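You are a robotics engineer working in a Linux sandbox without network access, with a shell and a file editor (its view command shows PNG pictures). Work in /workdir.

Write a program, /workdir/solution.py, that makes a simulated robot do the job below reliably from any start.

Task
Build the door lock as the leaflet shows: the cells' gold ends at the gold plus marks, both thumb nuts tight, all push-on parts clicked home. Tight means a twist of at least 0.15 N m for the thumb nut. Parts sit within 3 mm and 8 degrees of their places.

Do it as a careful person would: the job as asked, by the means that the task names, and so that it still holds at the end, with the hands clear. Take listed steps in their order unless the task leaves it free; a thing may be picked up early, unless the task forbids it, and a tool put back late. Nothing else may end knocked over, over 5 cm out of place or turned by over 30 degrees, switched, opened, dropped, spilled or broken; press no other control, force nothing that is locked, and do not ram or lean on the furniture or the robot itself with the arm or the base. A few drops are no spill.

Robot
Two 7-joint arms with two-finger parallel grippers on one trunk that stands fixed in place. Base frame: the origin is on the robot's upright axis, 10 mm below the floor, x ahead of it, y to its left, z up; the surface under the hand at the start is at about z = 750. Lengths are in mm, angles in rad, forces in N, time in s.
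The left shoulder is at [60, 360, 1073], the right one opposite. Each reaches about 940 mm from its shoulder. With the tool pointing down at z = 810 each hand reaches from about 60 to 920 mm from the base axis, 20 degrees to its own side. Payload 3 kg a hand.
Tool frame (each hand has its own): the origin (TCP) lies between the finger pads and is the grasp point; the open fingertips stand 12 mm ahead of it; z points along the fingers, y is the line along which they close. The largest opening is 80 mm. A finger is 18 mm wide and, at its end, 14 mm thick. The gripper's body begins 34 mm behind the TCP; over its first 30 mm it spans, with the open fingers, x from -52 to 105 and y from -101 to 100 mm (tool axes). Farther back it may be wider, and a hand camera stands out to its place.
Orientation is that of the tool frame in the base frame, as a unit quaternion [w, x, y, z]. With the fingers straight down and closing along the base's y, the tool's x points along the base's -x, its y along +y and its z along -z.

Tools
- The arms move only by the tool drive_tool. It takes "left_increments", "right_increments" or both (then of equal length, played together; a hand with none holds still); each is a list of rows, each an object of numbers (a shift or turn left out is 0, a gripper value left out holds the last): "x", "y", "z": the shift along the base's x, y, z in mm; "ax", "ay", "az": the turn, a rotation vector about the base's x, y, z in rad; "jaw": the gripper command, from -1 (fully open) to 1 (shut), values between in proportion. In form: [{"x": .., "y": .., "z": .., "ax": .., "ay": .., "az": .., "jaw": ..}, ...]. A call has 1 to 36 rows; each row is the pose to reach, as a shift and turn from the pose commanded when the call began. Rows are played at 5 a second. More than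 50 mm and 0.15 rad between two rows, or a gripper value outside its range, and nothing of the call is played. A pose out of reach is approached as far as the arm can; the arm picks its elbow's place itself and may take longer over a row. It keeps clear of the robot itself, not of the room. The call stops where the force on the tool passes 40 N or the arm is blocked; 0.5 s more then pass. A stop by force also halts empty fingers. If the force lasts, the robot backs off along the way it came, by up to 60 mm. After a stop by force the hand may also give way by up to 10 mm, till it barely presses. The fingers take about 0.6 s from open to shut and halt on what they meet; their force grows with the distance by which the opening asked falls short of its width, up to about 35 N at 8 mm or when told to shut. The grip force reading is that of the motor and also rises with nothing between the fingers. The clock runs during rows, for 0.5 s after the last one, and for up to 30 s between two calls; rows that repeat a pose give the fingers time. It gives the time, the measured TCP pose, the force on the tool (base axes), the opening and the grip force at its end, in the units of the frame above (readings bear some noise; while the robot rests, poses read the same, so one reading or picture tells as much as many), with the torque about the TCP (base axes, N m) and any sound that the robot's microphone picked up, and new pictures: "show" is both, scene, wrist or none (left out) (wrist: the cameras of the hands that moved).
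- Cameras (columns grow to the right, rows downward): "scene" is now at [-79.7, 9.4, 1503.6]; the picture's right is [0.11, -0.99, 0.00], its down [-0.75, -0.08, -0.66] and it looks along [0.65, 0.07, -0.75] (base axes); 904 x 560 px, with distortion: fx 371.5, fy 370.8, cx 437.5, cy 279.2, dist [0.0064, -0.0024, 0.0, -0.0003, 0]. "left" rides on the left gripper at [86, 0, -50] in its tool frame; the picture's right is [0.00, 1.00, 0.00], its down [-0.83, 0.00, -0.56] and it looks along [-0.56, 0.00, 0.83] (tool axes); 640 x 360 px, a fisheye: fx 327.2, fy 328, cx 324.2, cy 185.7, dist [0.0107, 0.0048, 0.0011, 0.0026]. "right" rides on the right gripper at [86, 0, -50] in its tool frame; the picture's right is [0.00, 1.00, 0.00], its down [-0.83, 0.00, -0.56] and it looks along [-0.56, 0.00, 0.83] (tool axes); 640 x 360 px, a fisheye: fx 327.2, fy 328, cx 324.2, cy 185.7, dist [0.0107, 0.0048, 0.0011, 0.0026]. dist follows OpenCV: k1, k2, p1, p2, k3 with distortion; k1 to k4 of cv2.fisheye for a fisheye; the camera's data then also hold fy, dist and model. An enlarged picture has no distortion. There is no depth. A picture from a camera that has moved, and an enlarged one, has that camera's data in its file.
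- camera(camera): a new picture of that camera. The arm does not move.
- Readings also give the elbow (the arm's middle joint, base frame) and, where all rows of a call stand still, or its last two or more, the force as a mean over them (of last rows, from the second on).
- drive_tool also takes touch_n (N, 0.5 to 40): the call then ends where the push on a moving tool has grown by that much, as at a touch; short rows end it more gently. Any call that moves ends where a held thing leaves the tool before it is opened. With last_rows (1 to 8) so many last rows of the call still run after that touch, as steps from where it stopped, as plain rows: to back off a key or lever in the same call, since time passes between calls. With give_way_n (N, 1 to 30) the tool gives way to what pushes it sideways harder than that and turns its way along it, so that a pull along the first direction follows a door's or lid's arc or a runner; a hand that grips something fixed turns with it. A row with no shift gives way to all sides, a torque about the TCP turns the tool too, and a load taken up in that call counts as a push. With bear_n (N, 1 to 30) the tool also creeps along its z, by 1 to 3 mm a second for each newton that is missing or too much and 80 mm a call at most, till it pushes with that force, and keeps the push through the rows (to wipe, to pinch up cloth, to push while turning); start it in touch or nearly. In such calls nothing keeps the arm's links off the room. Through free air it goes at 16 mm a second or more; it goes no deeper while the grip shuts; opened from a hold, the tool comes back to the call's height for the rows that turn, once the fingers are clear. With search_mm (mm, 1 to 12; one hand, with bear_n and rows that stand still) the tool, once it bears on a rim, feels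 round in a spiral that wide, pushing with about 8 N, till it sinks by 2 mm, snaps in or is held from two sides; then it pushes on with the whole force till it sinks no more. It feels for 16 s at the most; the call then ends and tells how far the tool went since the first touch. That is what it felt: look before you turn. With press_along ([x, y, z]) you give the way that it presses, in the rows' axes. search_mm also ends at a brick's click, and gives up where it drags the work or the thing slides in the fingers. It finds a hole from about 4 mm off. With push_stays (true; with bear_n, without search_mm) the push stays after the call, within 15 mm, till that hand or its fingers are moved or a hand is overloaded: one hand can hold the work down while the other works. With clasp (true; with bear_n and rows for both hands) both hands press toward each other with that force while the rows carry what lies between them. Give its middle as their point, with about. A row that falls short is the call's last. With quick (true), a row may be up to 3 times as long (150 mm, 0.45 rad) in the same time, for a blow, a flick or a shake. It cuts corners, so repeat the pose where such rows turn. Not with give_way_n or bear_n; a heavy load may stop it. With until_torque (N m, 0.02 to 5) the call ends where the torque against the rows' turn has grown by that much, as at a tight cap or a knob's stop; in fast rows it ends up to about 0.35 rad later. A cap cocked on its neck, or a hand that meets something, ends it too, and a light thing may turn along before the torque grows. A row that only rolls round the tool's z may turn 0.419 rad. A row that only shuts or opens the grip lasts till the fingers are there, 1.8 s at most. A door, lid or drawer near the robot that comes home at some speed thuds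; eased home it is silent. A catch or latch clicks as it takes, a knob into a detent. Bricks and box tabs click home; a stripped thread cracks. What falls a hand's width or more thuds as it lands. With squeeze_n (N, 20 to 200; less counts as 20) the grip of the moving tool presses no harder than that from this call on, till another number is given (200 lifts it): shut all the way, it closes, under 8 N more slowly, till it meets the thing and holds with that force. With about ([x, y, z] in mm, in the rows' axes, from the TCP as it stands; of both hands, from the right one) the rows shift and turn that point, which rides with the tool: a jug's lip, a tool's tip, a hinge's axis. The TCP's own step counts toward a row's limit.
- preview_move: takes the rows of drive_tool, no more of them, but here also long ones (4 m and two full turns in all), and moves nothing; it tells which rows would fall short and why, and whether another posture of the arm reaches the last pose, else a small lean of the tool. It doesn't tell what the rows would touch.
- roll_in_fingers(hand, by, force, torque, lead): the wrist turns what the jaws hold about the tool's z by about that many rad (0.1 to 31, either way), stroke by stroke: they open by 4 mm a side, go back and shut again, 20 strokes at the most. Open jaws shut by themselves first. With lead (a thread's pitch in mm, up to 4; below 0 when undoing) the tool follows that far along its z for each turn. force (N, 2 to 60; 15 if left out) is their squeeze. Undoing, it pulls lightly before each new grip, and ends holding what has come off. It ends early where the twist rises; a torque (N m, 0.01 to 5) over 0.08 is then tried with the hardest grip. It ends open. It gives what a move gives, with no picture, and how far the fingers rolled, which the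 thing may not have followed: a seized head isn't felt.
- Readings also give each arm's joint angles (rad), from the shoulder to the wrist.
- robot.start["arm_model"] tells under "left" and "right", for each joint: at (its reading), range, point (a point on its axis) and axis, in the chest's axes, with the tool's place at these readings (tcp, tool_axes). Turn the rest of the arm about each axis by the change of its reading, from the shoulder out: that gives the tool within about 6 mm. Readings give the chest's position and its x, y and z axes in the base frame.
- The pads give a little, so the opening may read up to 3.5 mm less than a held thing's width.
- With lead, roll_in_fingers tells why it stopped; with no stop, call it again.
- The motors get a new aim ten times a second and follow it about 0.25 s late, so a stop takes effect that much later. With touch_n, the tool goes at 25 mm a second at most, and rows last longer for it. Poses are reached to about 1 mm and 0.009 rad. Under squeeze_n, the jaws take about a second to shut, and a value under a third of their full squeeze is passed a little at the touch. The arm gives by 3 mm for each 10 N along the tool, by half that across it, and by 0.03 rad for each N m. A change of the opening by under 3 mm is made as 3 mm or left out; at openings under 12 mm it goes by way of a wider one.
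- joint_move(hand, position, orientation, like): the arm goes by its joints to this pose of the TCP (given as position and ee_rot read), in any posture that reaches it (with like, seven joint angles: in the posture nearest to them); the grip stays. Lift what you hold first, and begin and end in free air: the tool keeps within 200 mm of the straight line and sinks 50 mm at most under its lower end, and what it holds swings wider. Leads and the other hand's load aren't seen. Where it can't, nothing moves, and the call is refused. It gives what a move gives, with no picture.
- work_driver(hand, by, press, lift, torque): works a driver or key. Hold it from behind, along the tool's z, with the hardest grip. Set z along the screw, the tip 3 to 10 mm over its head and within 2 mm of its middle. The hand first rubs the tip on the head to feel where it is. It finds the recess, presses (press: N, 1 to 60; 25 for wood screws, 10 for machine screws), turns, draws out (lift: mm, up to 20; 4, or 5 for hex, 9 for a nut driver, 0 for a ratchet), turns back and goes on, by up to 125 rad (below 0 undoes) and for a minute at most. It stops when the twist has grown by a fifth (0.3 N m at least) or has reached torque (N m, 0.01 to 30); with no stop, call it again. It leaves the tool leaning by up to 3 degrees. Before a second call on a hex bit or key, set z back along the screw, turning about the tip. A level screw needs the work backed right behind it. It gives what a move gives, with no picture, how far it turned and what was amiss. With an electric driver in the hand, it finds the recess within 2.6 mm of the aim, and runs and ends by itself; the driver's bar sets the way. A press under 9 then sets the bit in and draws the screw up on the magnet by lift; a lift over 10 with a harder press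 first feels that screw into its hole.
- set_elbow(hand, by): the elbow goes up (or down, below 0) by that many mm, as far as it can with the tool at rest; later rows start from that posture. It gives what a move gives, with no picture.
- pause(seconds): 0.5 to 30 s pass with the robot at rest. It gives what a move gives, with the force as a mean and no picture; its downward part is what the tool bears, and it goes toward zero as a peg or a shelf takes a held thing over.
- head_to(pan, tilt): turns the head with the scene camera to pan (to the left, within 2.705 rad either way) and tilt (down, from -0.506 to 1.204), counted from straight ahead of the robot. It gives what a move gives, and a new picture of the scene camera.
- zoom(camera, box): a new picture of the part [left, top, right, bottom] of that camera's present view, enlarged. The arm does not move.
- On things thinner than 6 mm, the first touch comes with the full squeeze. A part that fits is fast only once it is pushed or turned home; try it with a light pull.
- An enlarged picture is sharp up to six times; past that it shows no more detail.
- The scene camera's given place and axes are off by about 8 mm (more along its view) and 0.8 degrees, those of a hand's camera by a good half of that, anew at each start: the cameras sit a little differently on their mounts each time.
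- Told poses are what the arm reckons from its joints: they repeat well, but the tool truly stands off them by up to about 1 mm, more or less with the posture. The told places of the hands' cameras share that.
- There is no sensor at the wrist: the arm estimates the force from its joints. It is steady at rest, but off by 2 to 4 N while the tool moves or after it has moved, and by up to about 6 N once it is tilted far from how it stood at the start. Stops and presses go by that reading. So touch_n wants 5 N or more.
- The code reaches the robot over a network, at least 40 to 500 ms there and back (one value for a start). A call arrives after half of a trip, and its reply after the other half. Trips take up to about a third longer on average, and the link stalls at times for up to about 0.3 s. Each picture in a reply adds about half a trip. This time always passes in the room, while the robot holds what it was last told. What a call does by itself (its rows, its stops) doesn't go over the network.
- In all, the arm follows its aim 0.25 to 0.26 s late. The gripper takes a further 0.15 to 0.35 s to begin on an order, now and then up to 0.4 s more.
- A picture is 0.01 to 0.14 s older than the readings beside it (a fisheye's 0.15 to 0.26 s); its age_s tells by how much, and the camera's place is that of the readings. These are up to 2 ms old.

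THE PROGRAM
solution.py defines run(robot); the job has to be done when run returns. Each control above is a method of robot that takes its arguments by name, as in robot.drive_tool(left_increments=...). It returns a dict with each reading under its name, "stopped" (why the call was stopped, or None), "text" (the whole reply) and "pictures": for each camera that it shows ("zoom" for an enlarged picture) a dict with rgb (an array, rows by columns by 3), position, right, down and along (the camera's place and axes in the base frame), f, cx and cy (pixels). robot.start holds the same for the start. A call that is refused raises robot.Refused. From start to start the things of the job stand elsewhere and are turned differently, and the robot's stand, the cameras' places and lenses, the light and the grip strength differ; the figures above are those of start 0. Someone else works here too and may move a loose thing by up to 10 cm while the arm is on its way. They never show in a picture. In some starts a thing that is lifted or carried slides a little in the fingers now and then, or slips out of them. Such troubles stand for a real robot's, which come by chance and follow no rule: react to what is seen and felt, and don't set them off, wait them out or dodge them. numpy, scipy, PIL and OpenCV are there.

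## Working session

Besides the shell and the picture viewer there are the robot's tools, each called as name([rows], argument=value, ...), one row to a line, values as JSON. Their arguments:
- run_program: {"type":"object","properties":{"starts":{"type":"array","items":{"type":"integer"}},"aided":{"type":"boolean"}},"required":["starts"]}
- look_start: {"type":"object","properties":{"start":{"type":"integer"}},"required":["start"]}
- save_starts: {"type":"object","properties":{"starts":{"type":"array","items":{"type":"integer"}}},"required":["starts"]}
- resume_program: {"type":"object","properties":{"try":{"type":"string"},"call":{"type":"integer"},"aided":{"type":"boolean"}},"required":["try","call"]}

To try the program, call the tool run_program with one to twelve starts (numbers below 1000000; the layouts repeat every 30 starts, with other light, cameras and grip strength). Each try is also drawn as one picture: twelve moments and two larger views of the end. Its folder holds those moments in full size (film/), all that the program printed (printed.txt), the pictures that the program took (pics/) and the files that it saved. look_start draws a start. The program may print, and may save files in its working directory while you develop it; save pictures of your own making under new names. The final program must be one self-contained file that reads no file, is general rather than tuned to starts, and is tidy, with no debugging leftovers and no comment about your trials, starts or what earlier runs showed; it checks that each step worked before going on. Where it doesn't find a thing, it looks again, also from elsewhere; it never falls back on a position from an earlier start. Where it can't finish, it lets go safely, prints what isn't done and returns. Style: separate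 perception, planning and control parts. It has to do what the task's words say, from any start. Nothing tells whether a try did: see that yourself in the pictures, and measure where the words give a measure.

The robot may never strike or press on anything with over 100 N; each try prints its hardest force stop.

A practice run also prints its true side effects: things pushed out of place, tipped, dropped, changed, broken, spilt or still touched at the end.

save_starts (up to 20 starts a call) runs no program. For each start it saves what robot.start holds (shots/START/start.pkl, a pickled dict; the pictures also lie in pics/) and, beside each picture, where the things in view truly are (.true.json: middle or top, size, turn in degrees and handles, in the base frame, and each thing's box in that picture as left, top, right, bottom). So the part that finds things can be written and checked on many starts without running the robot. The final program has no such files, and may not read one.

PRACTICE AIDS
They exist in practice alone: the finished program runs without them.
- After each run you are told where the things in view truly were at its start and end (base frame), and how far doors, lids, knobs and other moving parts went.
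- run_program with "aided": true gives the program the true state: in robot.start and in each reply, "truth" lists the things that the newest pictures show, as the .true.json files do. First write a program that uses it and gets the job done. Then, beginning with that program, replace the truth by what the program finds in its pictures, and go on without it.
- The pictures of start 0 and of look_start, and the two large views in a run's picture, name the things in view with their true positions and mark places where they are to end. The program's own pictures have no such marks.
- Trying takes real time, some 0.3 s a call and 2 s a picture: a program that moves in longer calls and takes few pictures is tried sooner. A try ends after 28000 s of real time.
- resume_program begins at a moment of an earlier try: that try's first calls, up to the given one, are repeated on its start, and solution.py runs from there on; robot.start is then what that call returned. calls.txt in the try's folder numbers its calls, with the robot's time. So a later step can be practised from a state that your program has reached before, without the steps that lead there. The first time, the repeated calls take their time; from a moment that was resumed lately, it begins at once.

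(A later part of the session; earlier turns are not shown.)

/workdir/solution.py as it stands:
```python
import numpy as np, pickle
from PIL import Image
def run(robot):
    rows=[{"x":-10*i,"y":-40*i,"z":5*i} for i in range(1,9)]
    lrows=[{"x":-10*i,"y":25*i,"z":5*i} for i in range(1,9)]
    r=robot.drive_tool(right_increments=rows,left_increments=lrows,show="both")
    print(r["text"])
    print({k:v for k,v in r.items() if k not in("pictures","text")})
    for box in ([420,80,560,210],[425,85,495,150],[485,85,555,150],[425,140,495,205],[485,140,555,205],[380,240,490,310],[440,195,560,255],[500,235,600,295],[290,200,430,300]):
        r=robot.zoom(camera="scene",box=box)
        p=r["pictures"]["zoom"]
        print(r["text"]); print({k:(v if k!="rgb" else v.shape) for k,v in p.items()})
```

View /workdir/runs/003_start0/film.png

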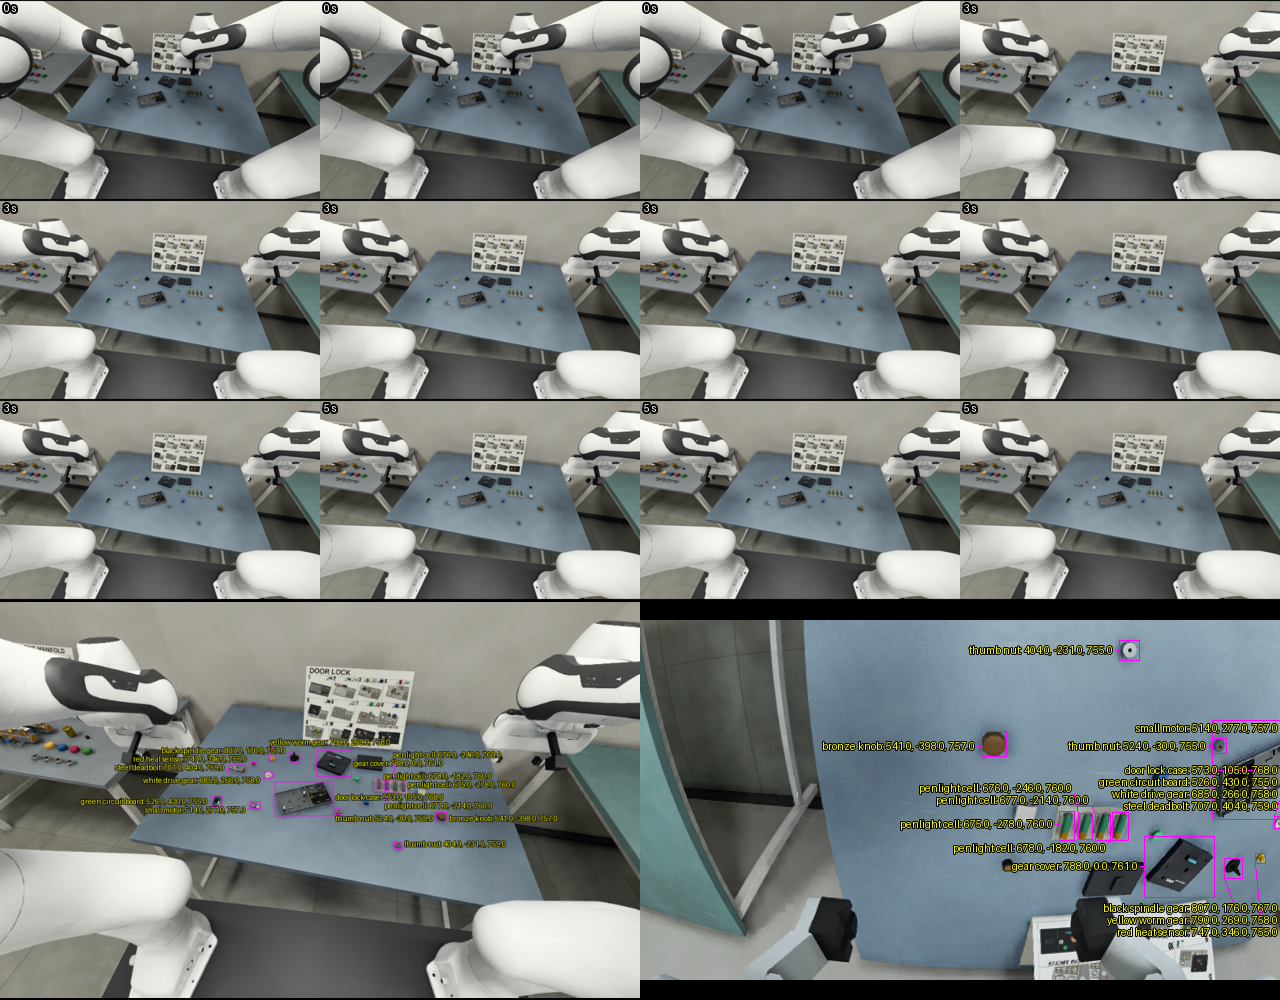

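View /workdir/runs/003_start0/pics/002_zoom.png

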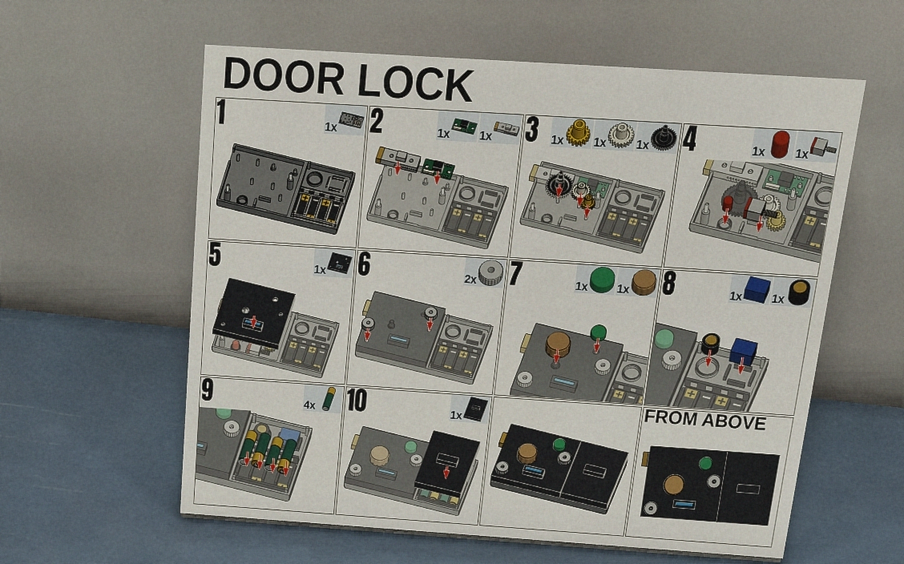

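View /workdir/runs/003_start0/pics/007_zoom.png

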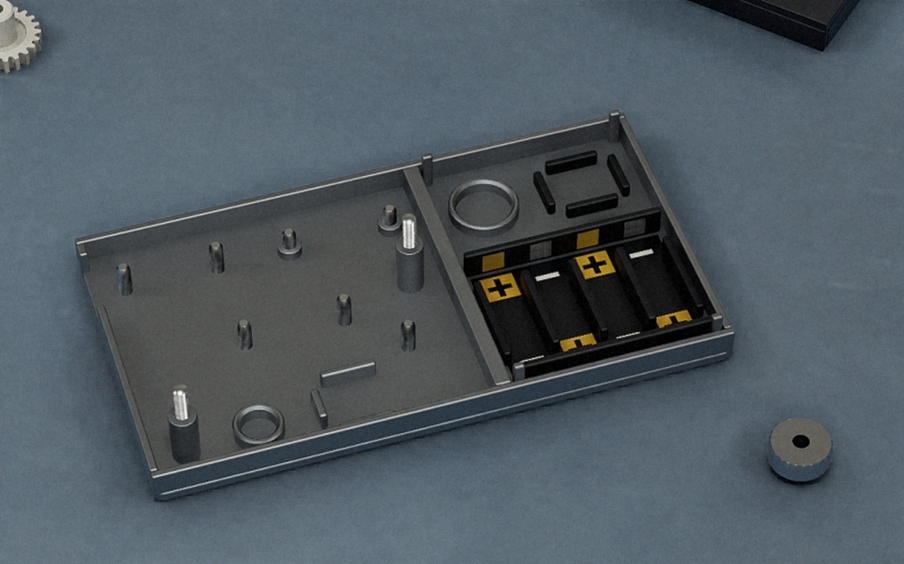

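View /workdir/runs/003_start0/pics/009_zoom.png

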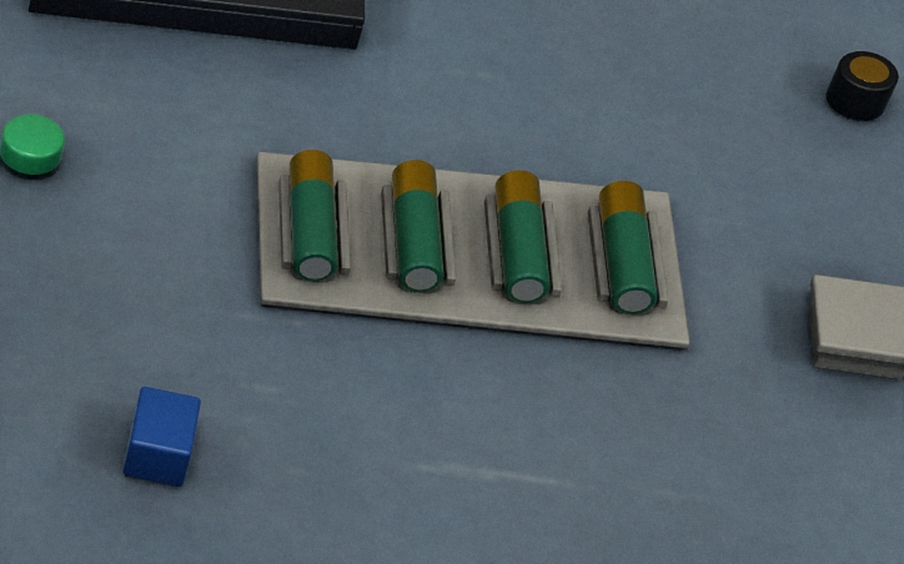

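View /workdir/runs/003_start0/pics/010_zoom.png

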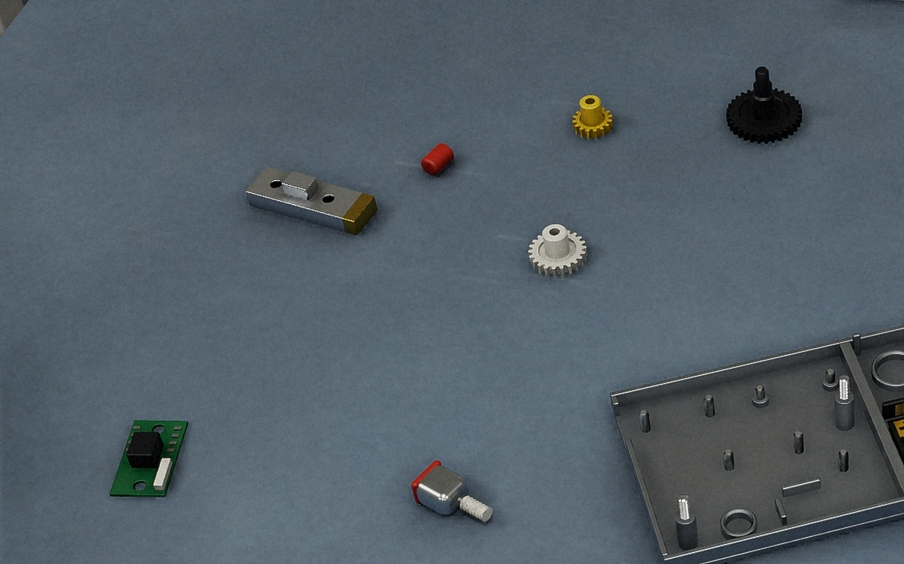

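```bash
cd /workdir && python3 -c "
import json,numpy as np
c=json.load(open('runs/003_start0/pics/002_zoom.json'))
for u,v in [(181,513),(783,558)]:
    d=np.array(c['along'])+np.array(c['right'])*(u-c['cx'])/c['f']+np.array(c['down'])*(v-c['cy'])/c['f']
    p=np.array(c['position']); print(p+d*(750-p[2])/d[2])
import collections
D=collections.defaultdict(list)
for s in range(30):
    T={}
    for cam in ['scene','left','right']:
        for t in json.load(open(f'shots/{s}/pics/000_{cam}.true.json'))['things']:
            T[(t['name'],tuple(t['centre']))]=t
    for t in T.values(): D[t['name']].append((s,t))
for n,l in D.items():
    if n in ('door lock case','red heat sensor'):
        print(n)
        for s,t in l: print('  ',s,t['centre'],t['size'],t['yaw'],t['tilt'],t['foot_top_z'])
    else:
        C=np.array([t['centre'] for s,t in l]); S=np.array([t['size'] for s,t in l])
        print(n,len(l),C.min(0),C.max(0),S.min(0),S.max(0),sorted(set(t['tilt'] for s,t in l)))
"
python3 -c "
from PIL import Image
ims=[Image.open(f'/workdir/shots/{s}/pics/000_scene.png').crop((220,60,760,440)) for s in range(12)]
W=Image.new('RGB',(540*3,380*4))
for i,im in enumerate(ims): W.paste(im,(540*(i%3),380*(i//3)))
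W.save('/tmp/m.png')
"
```

```text
[924.01853309 154.03759488 750.        ]
[ 919.05155753 -297.3168514   750.        ]
door lock case
   0 [573.0, 105.0, 768.0] [197.0, 108.0, 38.0] -66.0 0 [749.0, 787.0]
   1 [714.0, -107.0, 755.0] [202.0, 111.0, 38.0] -4.0 0 [736.0, 774.0]
   2 [731.0, 100.0, 762.0] [214.0, 117.0, 41.0] -84.0 0 [742.0, 783.0]
   3 [639.0, 54.0, 761.0] [215.0, 118.0, 41.0] -170.0 0 [741.0, 781.0]
   4 [603.0, -144.0, 751.0] [217.0, 119.0, 41.0] -11.0 0 [730.0, 772.0]
   5 [755.0, -8.0, 770.0] [218.0, 120.0, 42.0] -1.0 0 [750.0, 791.0]
   6 [781.0, 172.0, 756.0] [221.0, 121.0, 42.0] 163.0 0 [735.0, 777.0]
   7 [735.0, 182.0, 756.0] [221.0, 121.0, 42.0] 6.0 0 [735.0, 777.0]
   8 [688.0, 147.0, 754.0] [226.0, 124.0, 43.0] -4.0 0 [733.0, 776.0]
   9 [443.0, -41.0, 764.0] [210.0, 115.0, 40.0] -141.0 0 [744.0, 784.0]
   10 [845.0, 68.0, 768.0] [206.0, 113.0, 39.0] 117.0 0 [748.0, 787.0]
   11 [510.0, 67.0, 758.0] [225.0, 123.0, 43.0] 26.0 0 [736.0, 779.0]
   12 [660.0, -58.0, 762.0] [205.0, 112.0, 39.0] -88.0 0 [742.0, 782.0]
   13 [466.0, 85.0, 755.0] [198.0, 109.0, 38.0] 60.0 0 [736.0, 774.0]
   14 [716.0, -5.0, 762.0] [205.0, 112.0, 39.0] -80.0 0 [743.0, 782.0]
   15 [671.0, 113.0, 756.0] [209.0, 114.0, 40.0] -71.0 0 [736.0, 776.0]
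   16 [672.0, 28.0, 756.0] [209.0, 115.0, 40.0] -92.0 0 [736.0, 775.0]
   17 [594.0, -42.0, 757.0] [202.0, 111.0, 38.0] -173.0 0 [738.0, 777.0]
   18 [658.0, 34.0, 762.0] [198.0, 109.0, 38.0] 95.0 0 [743.0, 781.0]
   19 [721.0, -29.0, 767.0] [205.0, 112.0, 39.0] -33.0 0 [747.0, 786.0]
   20 [629.0, -8.0, 756.0] [220.0, 120.0, 42.0] -170.0 0 [735.0, 777.0]
   21 [810.0, 22.0, 763.0] [203.0, 111.0, 39.0] -118.0 0 [744.0, 782.0]
   22 [643.0, 177.0, 760.0] [199.0, 109.0, 38.0] -83.0 0 [741.0, 779.0]
   23 [640.0, 170.0, 758.0] [217.0, 119.0, 41.0] -86.0 0 [738.0, 779.0]
   24 [664.0, 59.0, 752.0] [213.0, 117.0, 41.0] -85.0 0 [732.0, 772.0]
   25 [620.0, -58.0, 757.0] [222.0, 122.0, 42.0] -2.0 0 [736.0, 778.0]
   26 [662.0, 9.0, 753.0] [195.0, 107.0, 37.0] 86.0 0 [735.0, 772.0]
   27 [524.0, 70.0, 767.0] [209.0, 114.0, 40.0] 171.0 0 [747.0, 786.0]
   28 [695.0, -88.0, 768.0] [217.0, 119.0, 41.0] 157.0 0 [747.0, 788.0]
   29 [739.0, -160.0, 759.0] [200.0, 109.0, 38.0] -125.0 0 [740.0, 778.0]
steel deadbolt 30 [ 387. -268.  740.] [899. 565. 760.] [65. 21. 18.] [75. 25. 21.] [0]
black spindle gear 30 [345. -82. 749.] [874. 685. 769.] [39. 39. 34.] [45. 45. 40.] [0]
white drive gear 30 [449. -32. 740.] [882. 380. 759.] [27. 27. 18.] [31. 31. 20.] [0]
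yellow worm gear 30 [467. -44. 740.] [905. 560. 759.] [19. 19. 18.] [22. 22. 20.] [0]
green circuit board 30 [460. -21. 737.] [894. 618. 756.] [46. 26. 12.] [54. 30. 13.] [0]
gear cover 30 [459.   0. 743.] [940. 480. 763.] [116. 107.  23.] [134. 124.  27.] [0]
penlight cell 120 [ 582. -410.  742.] [782.  23. 761.] [13. 47. 13.] [15. 54. 15.] [5, 6, 7, 8, 9, 10, 11]
small motor 30 [388.  -9. 738.] [884. 582. 758.] [37. 19. 14.] [43. 22. 17.] [0]
red heat sensor
   0 [747.0, 346.0, 755.0] [11.0, 11.0, 16.0] -23.0 90 [749.0, 761.0]
   1 [835.0, 280.0, 742.0] [12.0, 12.0, 17.0] 62.0 90 [736.0, 748.0]
   2 [561.0, 258.0, 748.0] [12.0, 12.0, 18.0] 32.0 90 [742.0, 754.0]
   3 [667.0, 384.0, 747.0] [12.0, 12.0, 18.0] -92.0 90 [741.0, 753.0]
   4 [540.0, 123.0, 736.0] [12.0, 12.0, 18.0] -36.0 90 [730.0, 743.0]
   5 [497.0, 407.0, 756.0] [12.0, 12.0, 18.0] -109.0 90 [750.0, 762.0]
   6 [500.0, 242.0, 742.0] [13.0, 13.0, 18.0] -97.0 90 [735.0, 748.0]
   7 [415.0, 260.0, 742.0] [13.0, 13.0, 18.0] 55.0 90 [735.0, 748.0]
   8 [864.0, 339.0, 739.0] [13.0, 13.0, 19.0] -80.0 90 [733.0, 746.0]
   9 [528.0, 223.0, 750.0] [12.0, 12.0, 17.0] -37.0 90 [744.0, 756.0]
   10 [626.0, 186.0, 754.0] [12.0, 12.0, 17.0] -85.0 90 [748.0, 760.0]
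   11 [629.0, 319.0, 743.0] [13.0, 13.0, 19.0] -64.0 90 [736.0, 749.0]
   12 [477.0, 241.0, 748.0] [12.0, 12.0, 17.0] 6.0 90 [742.0, 754.0]
   13 [603.0, 181.0, 741.0] [11.0, 11.0, 17.0] 0.0 90 [736.0, 747.0]
   14 [721.0, 174.0, 749.0] [12.0, 12.0, 17.0] 163.0 90 [743.0, 754.0]
   15 [673.0, 541.0, 742.0] [12.0, 12.0, 17.0] -47.0 90 [736.0, 748.0]
   16 [613.0, 185.0, 742.0] [12.0, 12.0, 17.0] -29.0 90 [736.0, 748.0]
   17 [729.0, 190.0, 744.0] [12.0, 12.0, 17.0] -47.0 90 [738.0, 750.0]
   18 [561.0, 292.0, 748.0] [11.0, 11.0, 17.0] -64.0 90 [743.0, 754.0]
   19 [603.0, 275.0, 753.0] [12.0, 12.0, 17.0] 150.0 90 [747.0, 759.0]
   20 [479.0, 239.0, 742.0] [13.0, 13.0, 18.0] -101.0 90 [735.0, 748.0]
   21 [527.0, 359.0, 749.0] [12.0, 12.0, 17.0] -150.0 90 [744.0, 755.0]
   22 [399.0, 145.0, 747.0] [11.0, 11.0, 17.0] -135.0 90 [741.0, 752.0]
   23 [805.0, 120.0, 744.0] [12.0, 12.0, 18.0] 104.0 90 [738.0, 750.0]
   24 [467.0, 142.0, 738.0] [12.0, 12.0, 18.0] -106.0 90 [732.0, 744.0]
   25 [696.0, 266.0, 742.0] [13.0, 13.0, 19.0] 116.0 90 [736.0, 748.0]
   26 [652.0, 286.0, 740.0] [11.0, 11.0, 16.0] -35.0 90 [735.0, 746.0]
   27 [744.0, 248.0, 753.0] [12.0, 12.0, 17.0] 74.0 90 [747.0, 759.0]
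   28 [595.0, 78.0, 753.0] [12.0, 12.0, 18.0] 79.0 90 [747.0, 759.0]
   29 [488.0, -48.0, 746.0] [11.0, 11.0, 17.0] 53.0 90 [740.0, 752.0]
thumb nut 60 [ 393. -433.  736.] [799.  87. 756.] [20. 20. 11.] [24. 24. 13.] [0]
bronze knob 30 [ 511. -584.  739.] [910. 122. 758.] [31. 31. 15.] [36. 36. 18.] [0]
```

View /tmp/m.png

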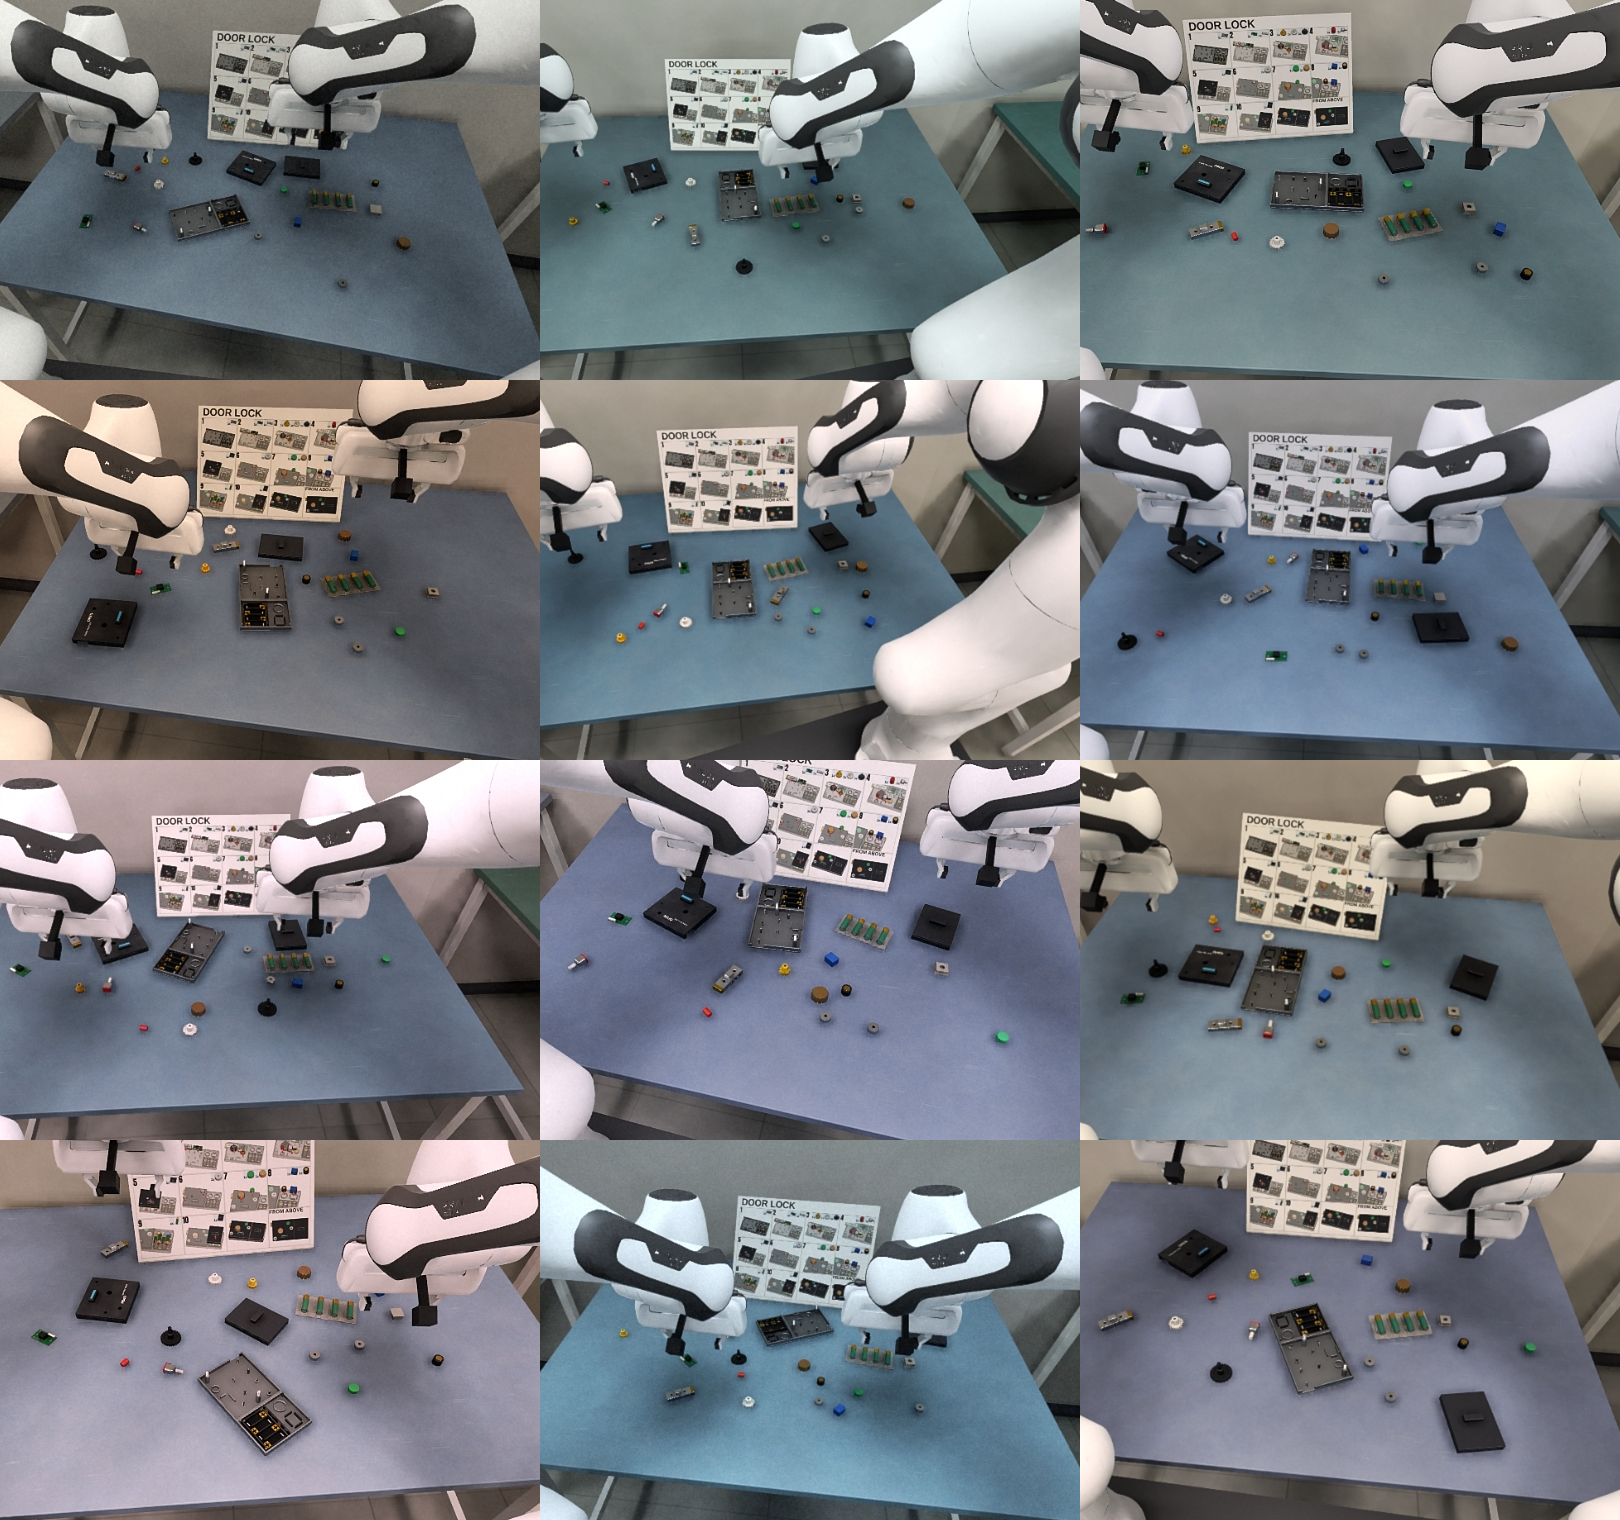

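View /workdir/runs/003_start0/pics/003_zoom.png

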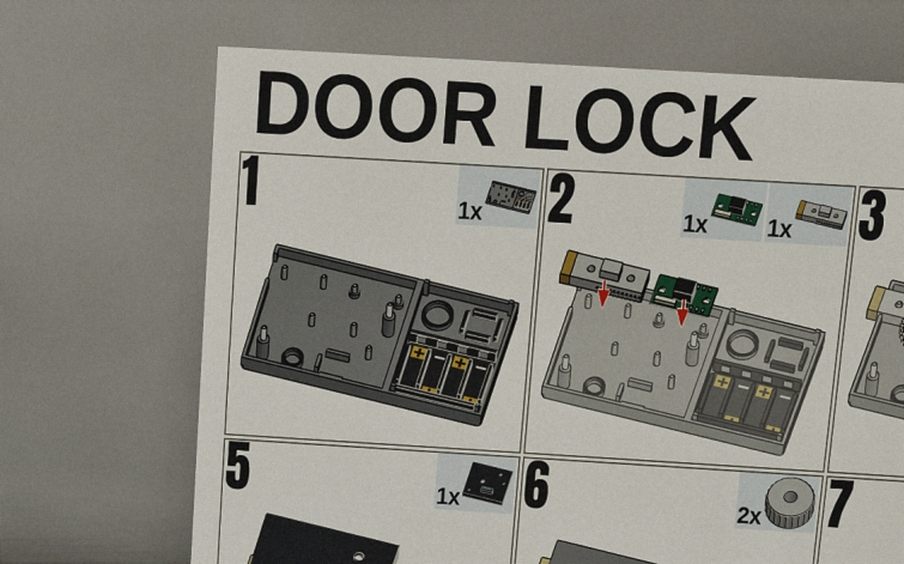

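View /workdir/runs/003_start0/pics/004_zoom.png

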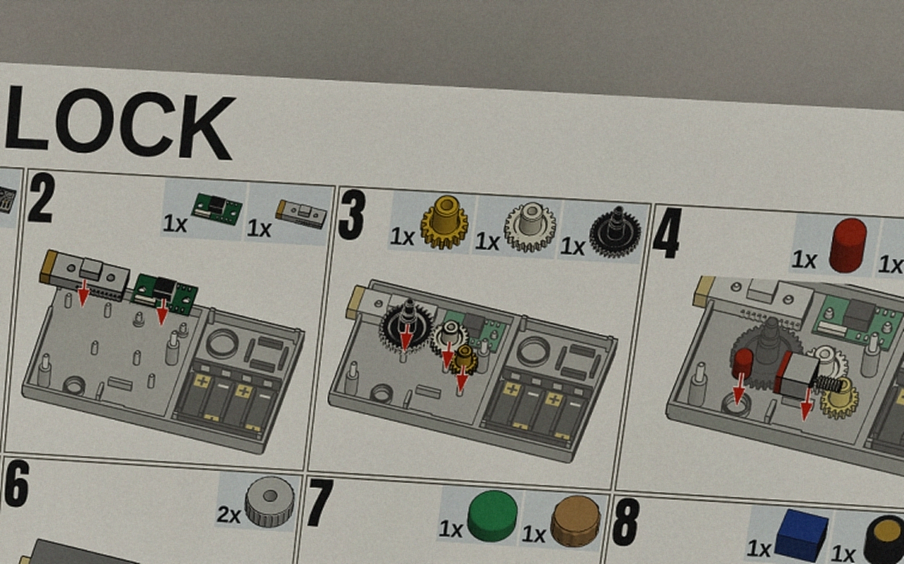

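```bash
mkdir -p /workdir/dev && cd /workdir && cat > dev/explib.py << 'EOF'
import numpy as np, pickle, cv2, time
from scipy.spatial.transform import Rotation as Rot
CAM_T=np.array([86.,0,-50]); 
CAM_R=np.array([[0,1,0],[-0.8275,0,-0.5615],[-0.5615,0,0.8275]]).T
def Rz(a): return Rot.from_rotvec([0,0,a]).as_matrix()
def Ry(a): return Rot.from_rotvec([0,a,0]).as_matrix()
def Rx(a): return Rot.from_rotvec([a,0,0]).as_matrix()
DOWN=np.diag([-1.,1,-1])
def down(yaw=0,pitch=0): return Rz(yaw)@Ry(-pitch)@DOWN
class X:
    def __init__(s,robot): s.robot=robot; s.r=robot.start; s.log=[]
    def pose(s,h):
        q=s.r[h+"_ee_rot"]; return np.array(s.r[h+"_position"],float),Rot.from_quat([q[1],q[2],q[3],q[0]]).as_matrix()
    def drive(s,**k):
        s.r=s.robot.drive_tool(**k)
        if s.r["stopped"]: print("STOP",s.r["stopped"])
        return s.r
    def move(s,h,p,R=None,jaw=None,step=40,hold=1,**k):
        p0,R0=s.pose(h)
        if R is None: R=R0
        d=np.array(p)-p0; w=Rot.from_matrix(R@R0.T).as_rotvec()
        n=max(1,int(np.ceil(max(np.linalg.norm(d)/step,np.linalg.norm(w)/0.14))))
        rows=[]
        for i in list(range(1,n+1))+[n]*hold:
            t=i/n; row=dict(zip(["x","y","z","ax","ay","az"],map(float,np.r_[d*t,w*t])))
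            if jaw is not None: row["jaw"]=jaw
            rows.append(row)
        return s.drive(**{h+"_increments":rows},**k)
    def look_from(s,h,target,dist,yaw,pitch):
        R=down(yaw,pitch); c=np.array(target)-R@CAM_R[:,2]*dist
        s.move(h,c-R@CAM_T,R)
    def zoom(s,h,box,tag=""):
        r=s.robot.zoom(camera=h,box=[float(b) for b in box]); p=r["pictures"]["zoom"]
        s.log.append(dict(tag=tag,hand=h,pic=p,pose=s.pose(h) if h!="scene" else None,read={k:v for k,v in s.r.items() if k not in("pictures","text")}))
        return p
    def zoom_at(s,h,P,z=6,tag=""):
        p,R=s.pose(h); c=p+R@CAM_T; v=(R@CAM_R).T@(np.array(P)-c)
        th=np.arctan2(np.hypot(v[0],v[1]),v[2]); n=np.hypot(v[0],v[1])+1e-9
        u=324.2+327.2*th*v[0]/n; w=185.7+328*th*v[1]/n
        return s.zoom(h,[u-320/z,w-180/z,u+320/z,w+180/z],tag)
    def save(s,name="log.pkl"): pickle.dump(s.log,open(name,"wb"))
EOF
cat > dev/e1.py << 'EOF'
def run(robot):
    x=X(robot)
    x.move("left",[430,470,1045])
    A=np.array([924,154,750.]);B=np.array([919,-297,750.])
    up=np.array([0.26,0,0.966])
    x.look_from("right",[965,-70,900],380,0,0.62)
    r=robot.camera(camera="right"); print(r["text"]); print(r.keys())
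    for row in range(3):
        for col in range(4):
            P=A+(B-A)*(0.14+0.24*col)+up*(245-95*row)
            p=x.zoom_at("right",P,3.6)
            print({k:(v if k!="rgb" else v.shape) for k,v in p.items()})
    import os,sys
    print(os.getcwd(),sys.version,os.path.exists('/workdir/dev'),os.cpu_count())
    print([a for a in dir(robot) if not a.startswith('_')])
EOF
cat dev/explib.py dev/e1.py > solution.py
```

```text
(no output)
```

run_program(starts=[0])

```text
start 0: the program ran to its end; ended at 7 s after 15 calls; force stops 0; side effects: none; picture: runs/004_start0/film.png
truly, at the start (base frame, mm): door lock case middle [573.0, 105.0, 768.0], turned -66.0 degrees; steel deadbolt middle [707.0, 404.0, 759.0], turned 76.0 degrees; black spindle gear middle [807.0, 176.0, 767.0], turned 141.0 degrees; white drive gear middle [685.0, 266.0, 758.0], turned -77.0 degrees; yellow worm gear middle [790.0, 269.0, 758.0], turned -149.0 degrees; green circuit board middle [526.0, 430.0, 755.0], turned 6.0 degrees; gear cover middle [788.0, 0.0, 761.0], turned -114.0 degrees; penlight cell middle [678.0, -182.0, 760.0], turned -92.0 degrees; penlight cell middle [677.0, -214.0, 760.0], turned -92.0 degrees; penlight cell middle [676.0, -246.0, 760.0], turned -92.0 degrees; penlight cell middle [675.0, -278.0, 760.0], turned -92.0 degrees; small motor middle [514.0, 277.0, 757.0], turned -116.0 degrees; red heat sensor middle [747.0, 346.0, 755.0], turned -23.0 degrees; thumb nut middle [524.0, -30.0, 755.0], turned 90.0 degrees; thumb nut middle [404.0, -231.0, 755.0], turned -156.0 degrees; bronze knob middle [541.0, -398.0, 757.0], turned -139.0 degrees
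truly, at the end (base frame, mm): door lock case middle [573.0, 105.0, 768.0], turned -66.0 degrees; steel deadbolt middle [707.0, 404.0, 759.0], turned 76.0 degrees; black spindle gear middle [807.0, 176.0, 767.0], turned 141.0 degrees; white drive gear middle [685.0, 266.0, 758.0], turned -77.0 degrees; yellow worm gear middle [790.0, 269.0, 758.0], turned -149.0 degrees; green circuit board middle [526.0, 430.0, 755.0], turned 6.0 degrees; gear cover middle [788.0, 0.0, 761.0], turned -114.0 degrees; penlight cell middle [678.0, -182.0, 760.0], turned -92.0 degrees; penlight cell middle [677.0, -214.0, 760.0], turned -92.0 degrees; penlight cell middle [676.0, -246.0, 760.0], turned -92.0 degrees; penlight cell middle [675.0, -278.0, 760.0], turned -92.0 degrees; small motor middle [514.0, 277.0, 757.0], turned -116.0 degrees; red heat sensor middle [747.0, 346.0, 755.0], turned -23.0 degrees; thumb nut middle [524.0, -30.0, 755.0], turned 90.0 degrees; thumb nut middle [404.0, -231.0, 755.0], turned -156.0 degrees; bronze knob middle [541.0, -398.0, 757.0], turned -139.0 degrees
g': array([ 0.9371, -0.0036, -0.3491]), 'f': 1065.1, 'cx': 499.0, 'cy': 41.0, 'age_s': 0.213, 'rgb': (640, 640, 3)}
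{'position': array([ 608. ,  -70.4, 1033.2]), 'right': array([0.0048, 1.    , 0.0025]), 'down': array([ 0.3491, -0.004 ,  0.9371]), 'along': array([ 0.9371, -0.0036, -0.3491]), 'f': 894.7, 'cx': 767.0, 'cy': 74.6, 'age_s': 0.224, 'rgb': (640, 640, 3)}
{'position': array([ 608. ,  -70.4, 1033.2]), 'right': array([0.0048, 1.    , 0.0025]), 'down': array([ 0.3491, -0.004 ,  0.9371]), 'along': array([ 0.9371, -0.0037, -0.3492]), 'f': 956.9, 'cx': -125.0, 'cy': 331.8, 'age_s': 0.212, 'rgb': (640, 640, 3)}
{'position': array([ 608. ,  -70.4, 1033.2]), 'right': array([0.0048, 1.    , 0.0025]), 'down': array([ 0.3492, -0.004 ,  0.9371]), 'along': array([ 0.9371, -0.0037, -0.3492]), 'f': 1117.4, 'cx': 150.6, 'cy': 333.8, 'age_s': 0.223, 'rgb': (640, 640, 3)}
{'position': array([ 608. ,  -70.4, 1033.2]), 'right': array([0.0048, 1.    , 0.0025]), 'down': array([ 0.3492, -0.004 ,  0.9371]), 'along': array([ 0.9371, -0.0037, -0.3492]), 'f': 1114.8, 'cx': 498.4, 'cy': 335.0, 'age_s': 0.221, 'rgb': (640, 640, 3)}
{'position': array([ 608. ,  -70.4, 1033.2]), 'right': array([0.0048, 1.    , 0.0025]), 'down': array([ 0.3492, -0.004 ,  0.9371]), 'along': array([ 0.9371, -0.0037, -0.3492]), 'f': 948.7, 'cx': 772.5, 'cy': 334.2, 'age_s': 0.199, 'rgb': (640, 640, 3)}
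{'position': array([ 608. ,  -70.4, 1033.2]), 'right': array([0.0048, 1.    , 0.0025]), 'down': array([ 0.3492, -0.004 ,  0.9371]), 'along': array([ 0.9371, -0.0037, -0.3492]), 'f': 915.3, 'cx': -105.2, 'cy': 579.3, 'age_s': 0.2, 'rgb': (640, 640, 3)}
{'position': array([ 608. ,  -70.4, 1033.2]), 'right': array([0.0048, 1.    , 0.0025]), 'down': array([ 0.3492, -0.004 ,  0.9371]), 'along': array([ 0.9371, -0.0037, -0.3492]), 'f': 1066.7, 'cx': 157.6, 'cy': 611.2, 'age_s': 0.201, 'rgb': (640, 640, 3)}
{'position': array([ 608. ,  -70.4, 1033.2]), 'right': array([0.0048, 1.    , 0.0025]), 'down': array([ 0.3492, -0.004 ,  0.9371]), 'along': array([ 0.9371, -0.0037, -0.3492]), 'f': 1065.1, 'cx': 491.4, 'cy': 612.5, 'age_s': 0.202, 'rgb': (640, 640, 3)}
{'position': array([ 608. ,  -70.4, 1033.2]), 'right': array([0.0048, 1.    , 0.0025]), 'down': array([ 0.3492, -0.004 ,  0.9371]), 'along': array([ 0.9371, -0.0037, -0.3492]), 'f': 906.1, 'cx': 752.4, 'cy': 581.2, 'age_s': 0.226, 'rgb': (640, 640, 3)}
/workdir/runs/004_start0 3.13.15 (main, Aug  5 2026, 12:25:43) [GCC 15.3.0] True 2
['Refused', 'start']
```

```bash
cd /workdir && cat > dev/mont.py << 'EOF'
import sys
from PIL import Image, ImageDraw
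def mont(files,cols,size=None,out='/tmp/m.png'):
    ims=[Image.open(f).convert('RGB') for f in files]
    if size: ims=[im.resize((size,int(im.height*size/im.width)),Image.LANCZOS) for im in ims]
    w=max(i.width for i in ims);h=max(i.height for i in ims)
    W=Image.new('RGB',(w*cols,h*((len(ims)+cols-1)//cols)))
    for i,im in enumerate(ims):
        ImageDraw.Draw(im).text((3,3),files[i].split('/')[-1],fill=(255,255,0))
        W.paste(im,(w*(i%cols),h*(i//cols)))
    W.save(out)
if __name__=='__main__':
    mont(sys.argv[4:],int(sys.argv[2]),int(sys.argv[3]),sys.argv[1])
EOF
ls runs/004_start0/pics/*zoom.png; P=runs/004_start0/pics; python3 dev/mont.py /tmp/a.png 2 0 $P/00[2-5]_zoom.png; python3 dev/mont.py /tmp/b.png 2 0 $P/00[6-9]_zoom.png;  python3 dev/mont.py /tmp/c.png 2 0 $P/01[0-3]_zoom.png
```

```text
runs/004_start0/pics/004_zoom.png
runs/004_start0/pics/005_zoom.png
runs/004_start0/pics/006_zoom.png
runs/004_start0/pics/007_zoom.png
runs/004_start0/pics/008_zoom.png
runs/004_start0/pics/010_zoom.png
runs/004_start0/pics/011_zoom.png
runs/004_start0/pics/012_zoom.png
runs/004_start0/pics/013_zoom.png
runs/004_start0/pics/014_zoom.png
runs/004_start0/pics/015_zoom.png
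runs/004_start0/pics/016_zoom.png
```

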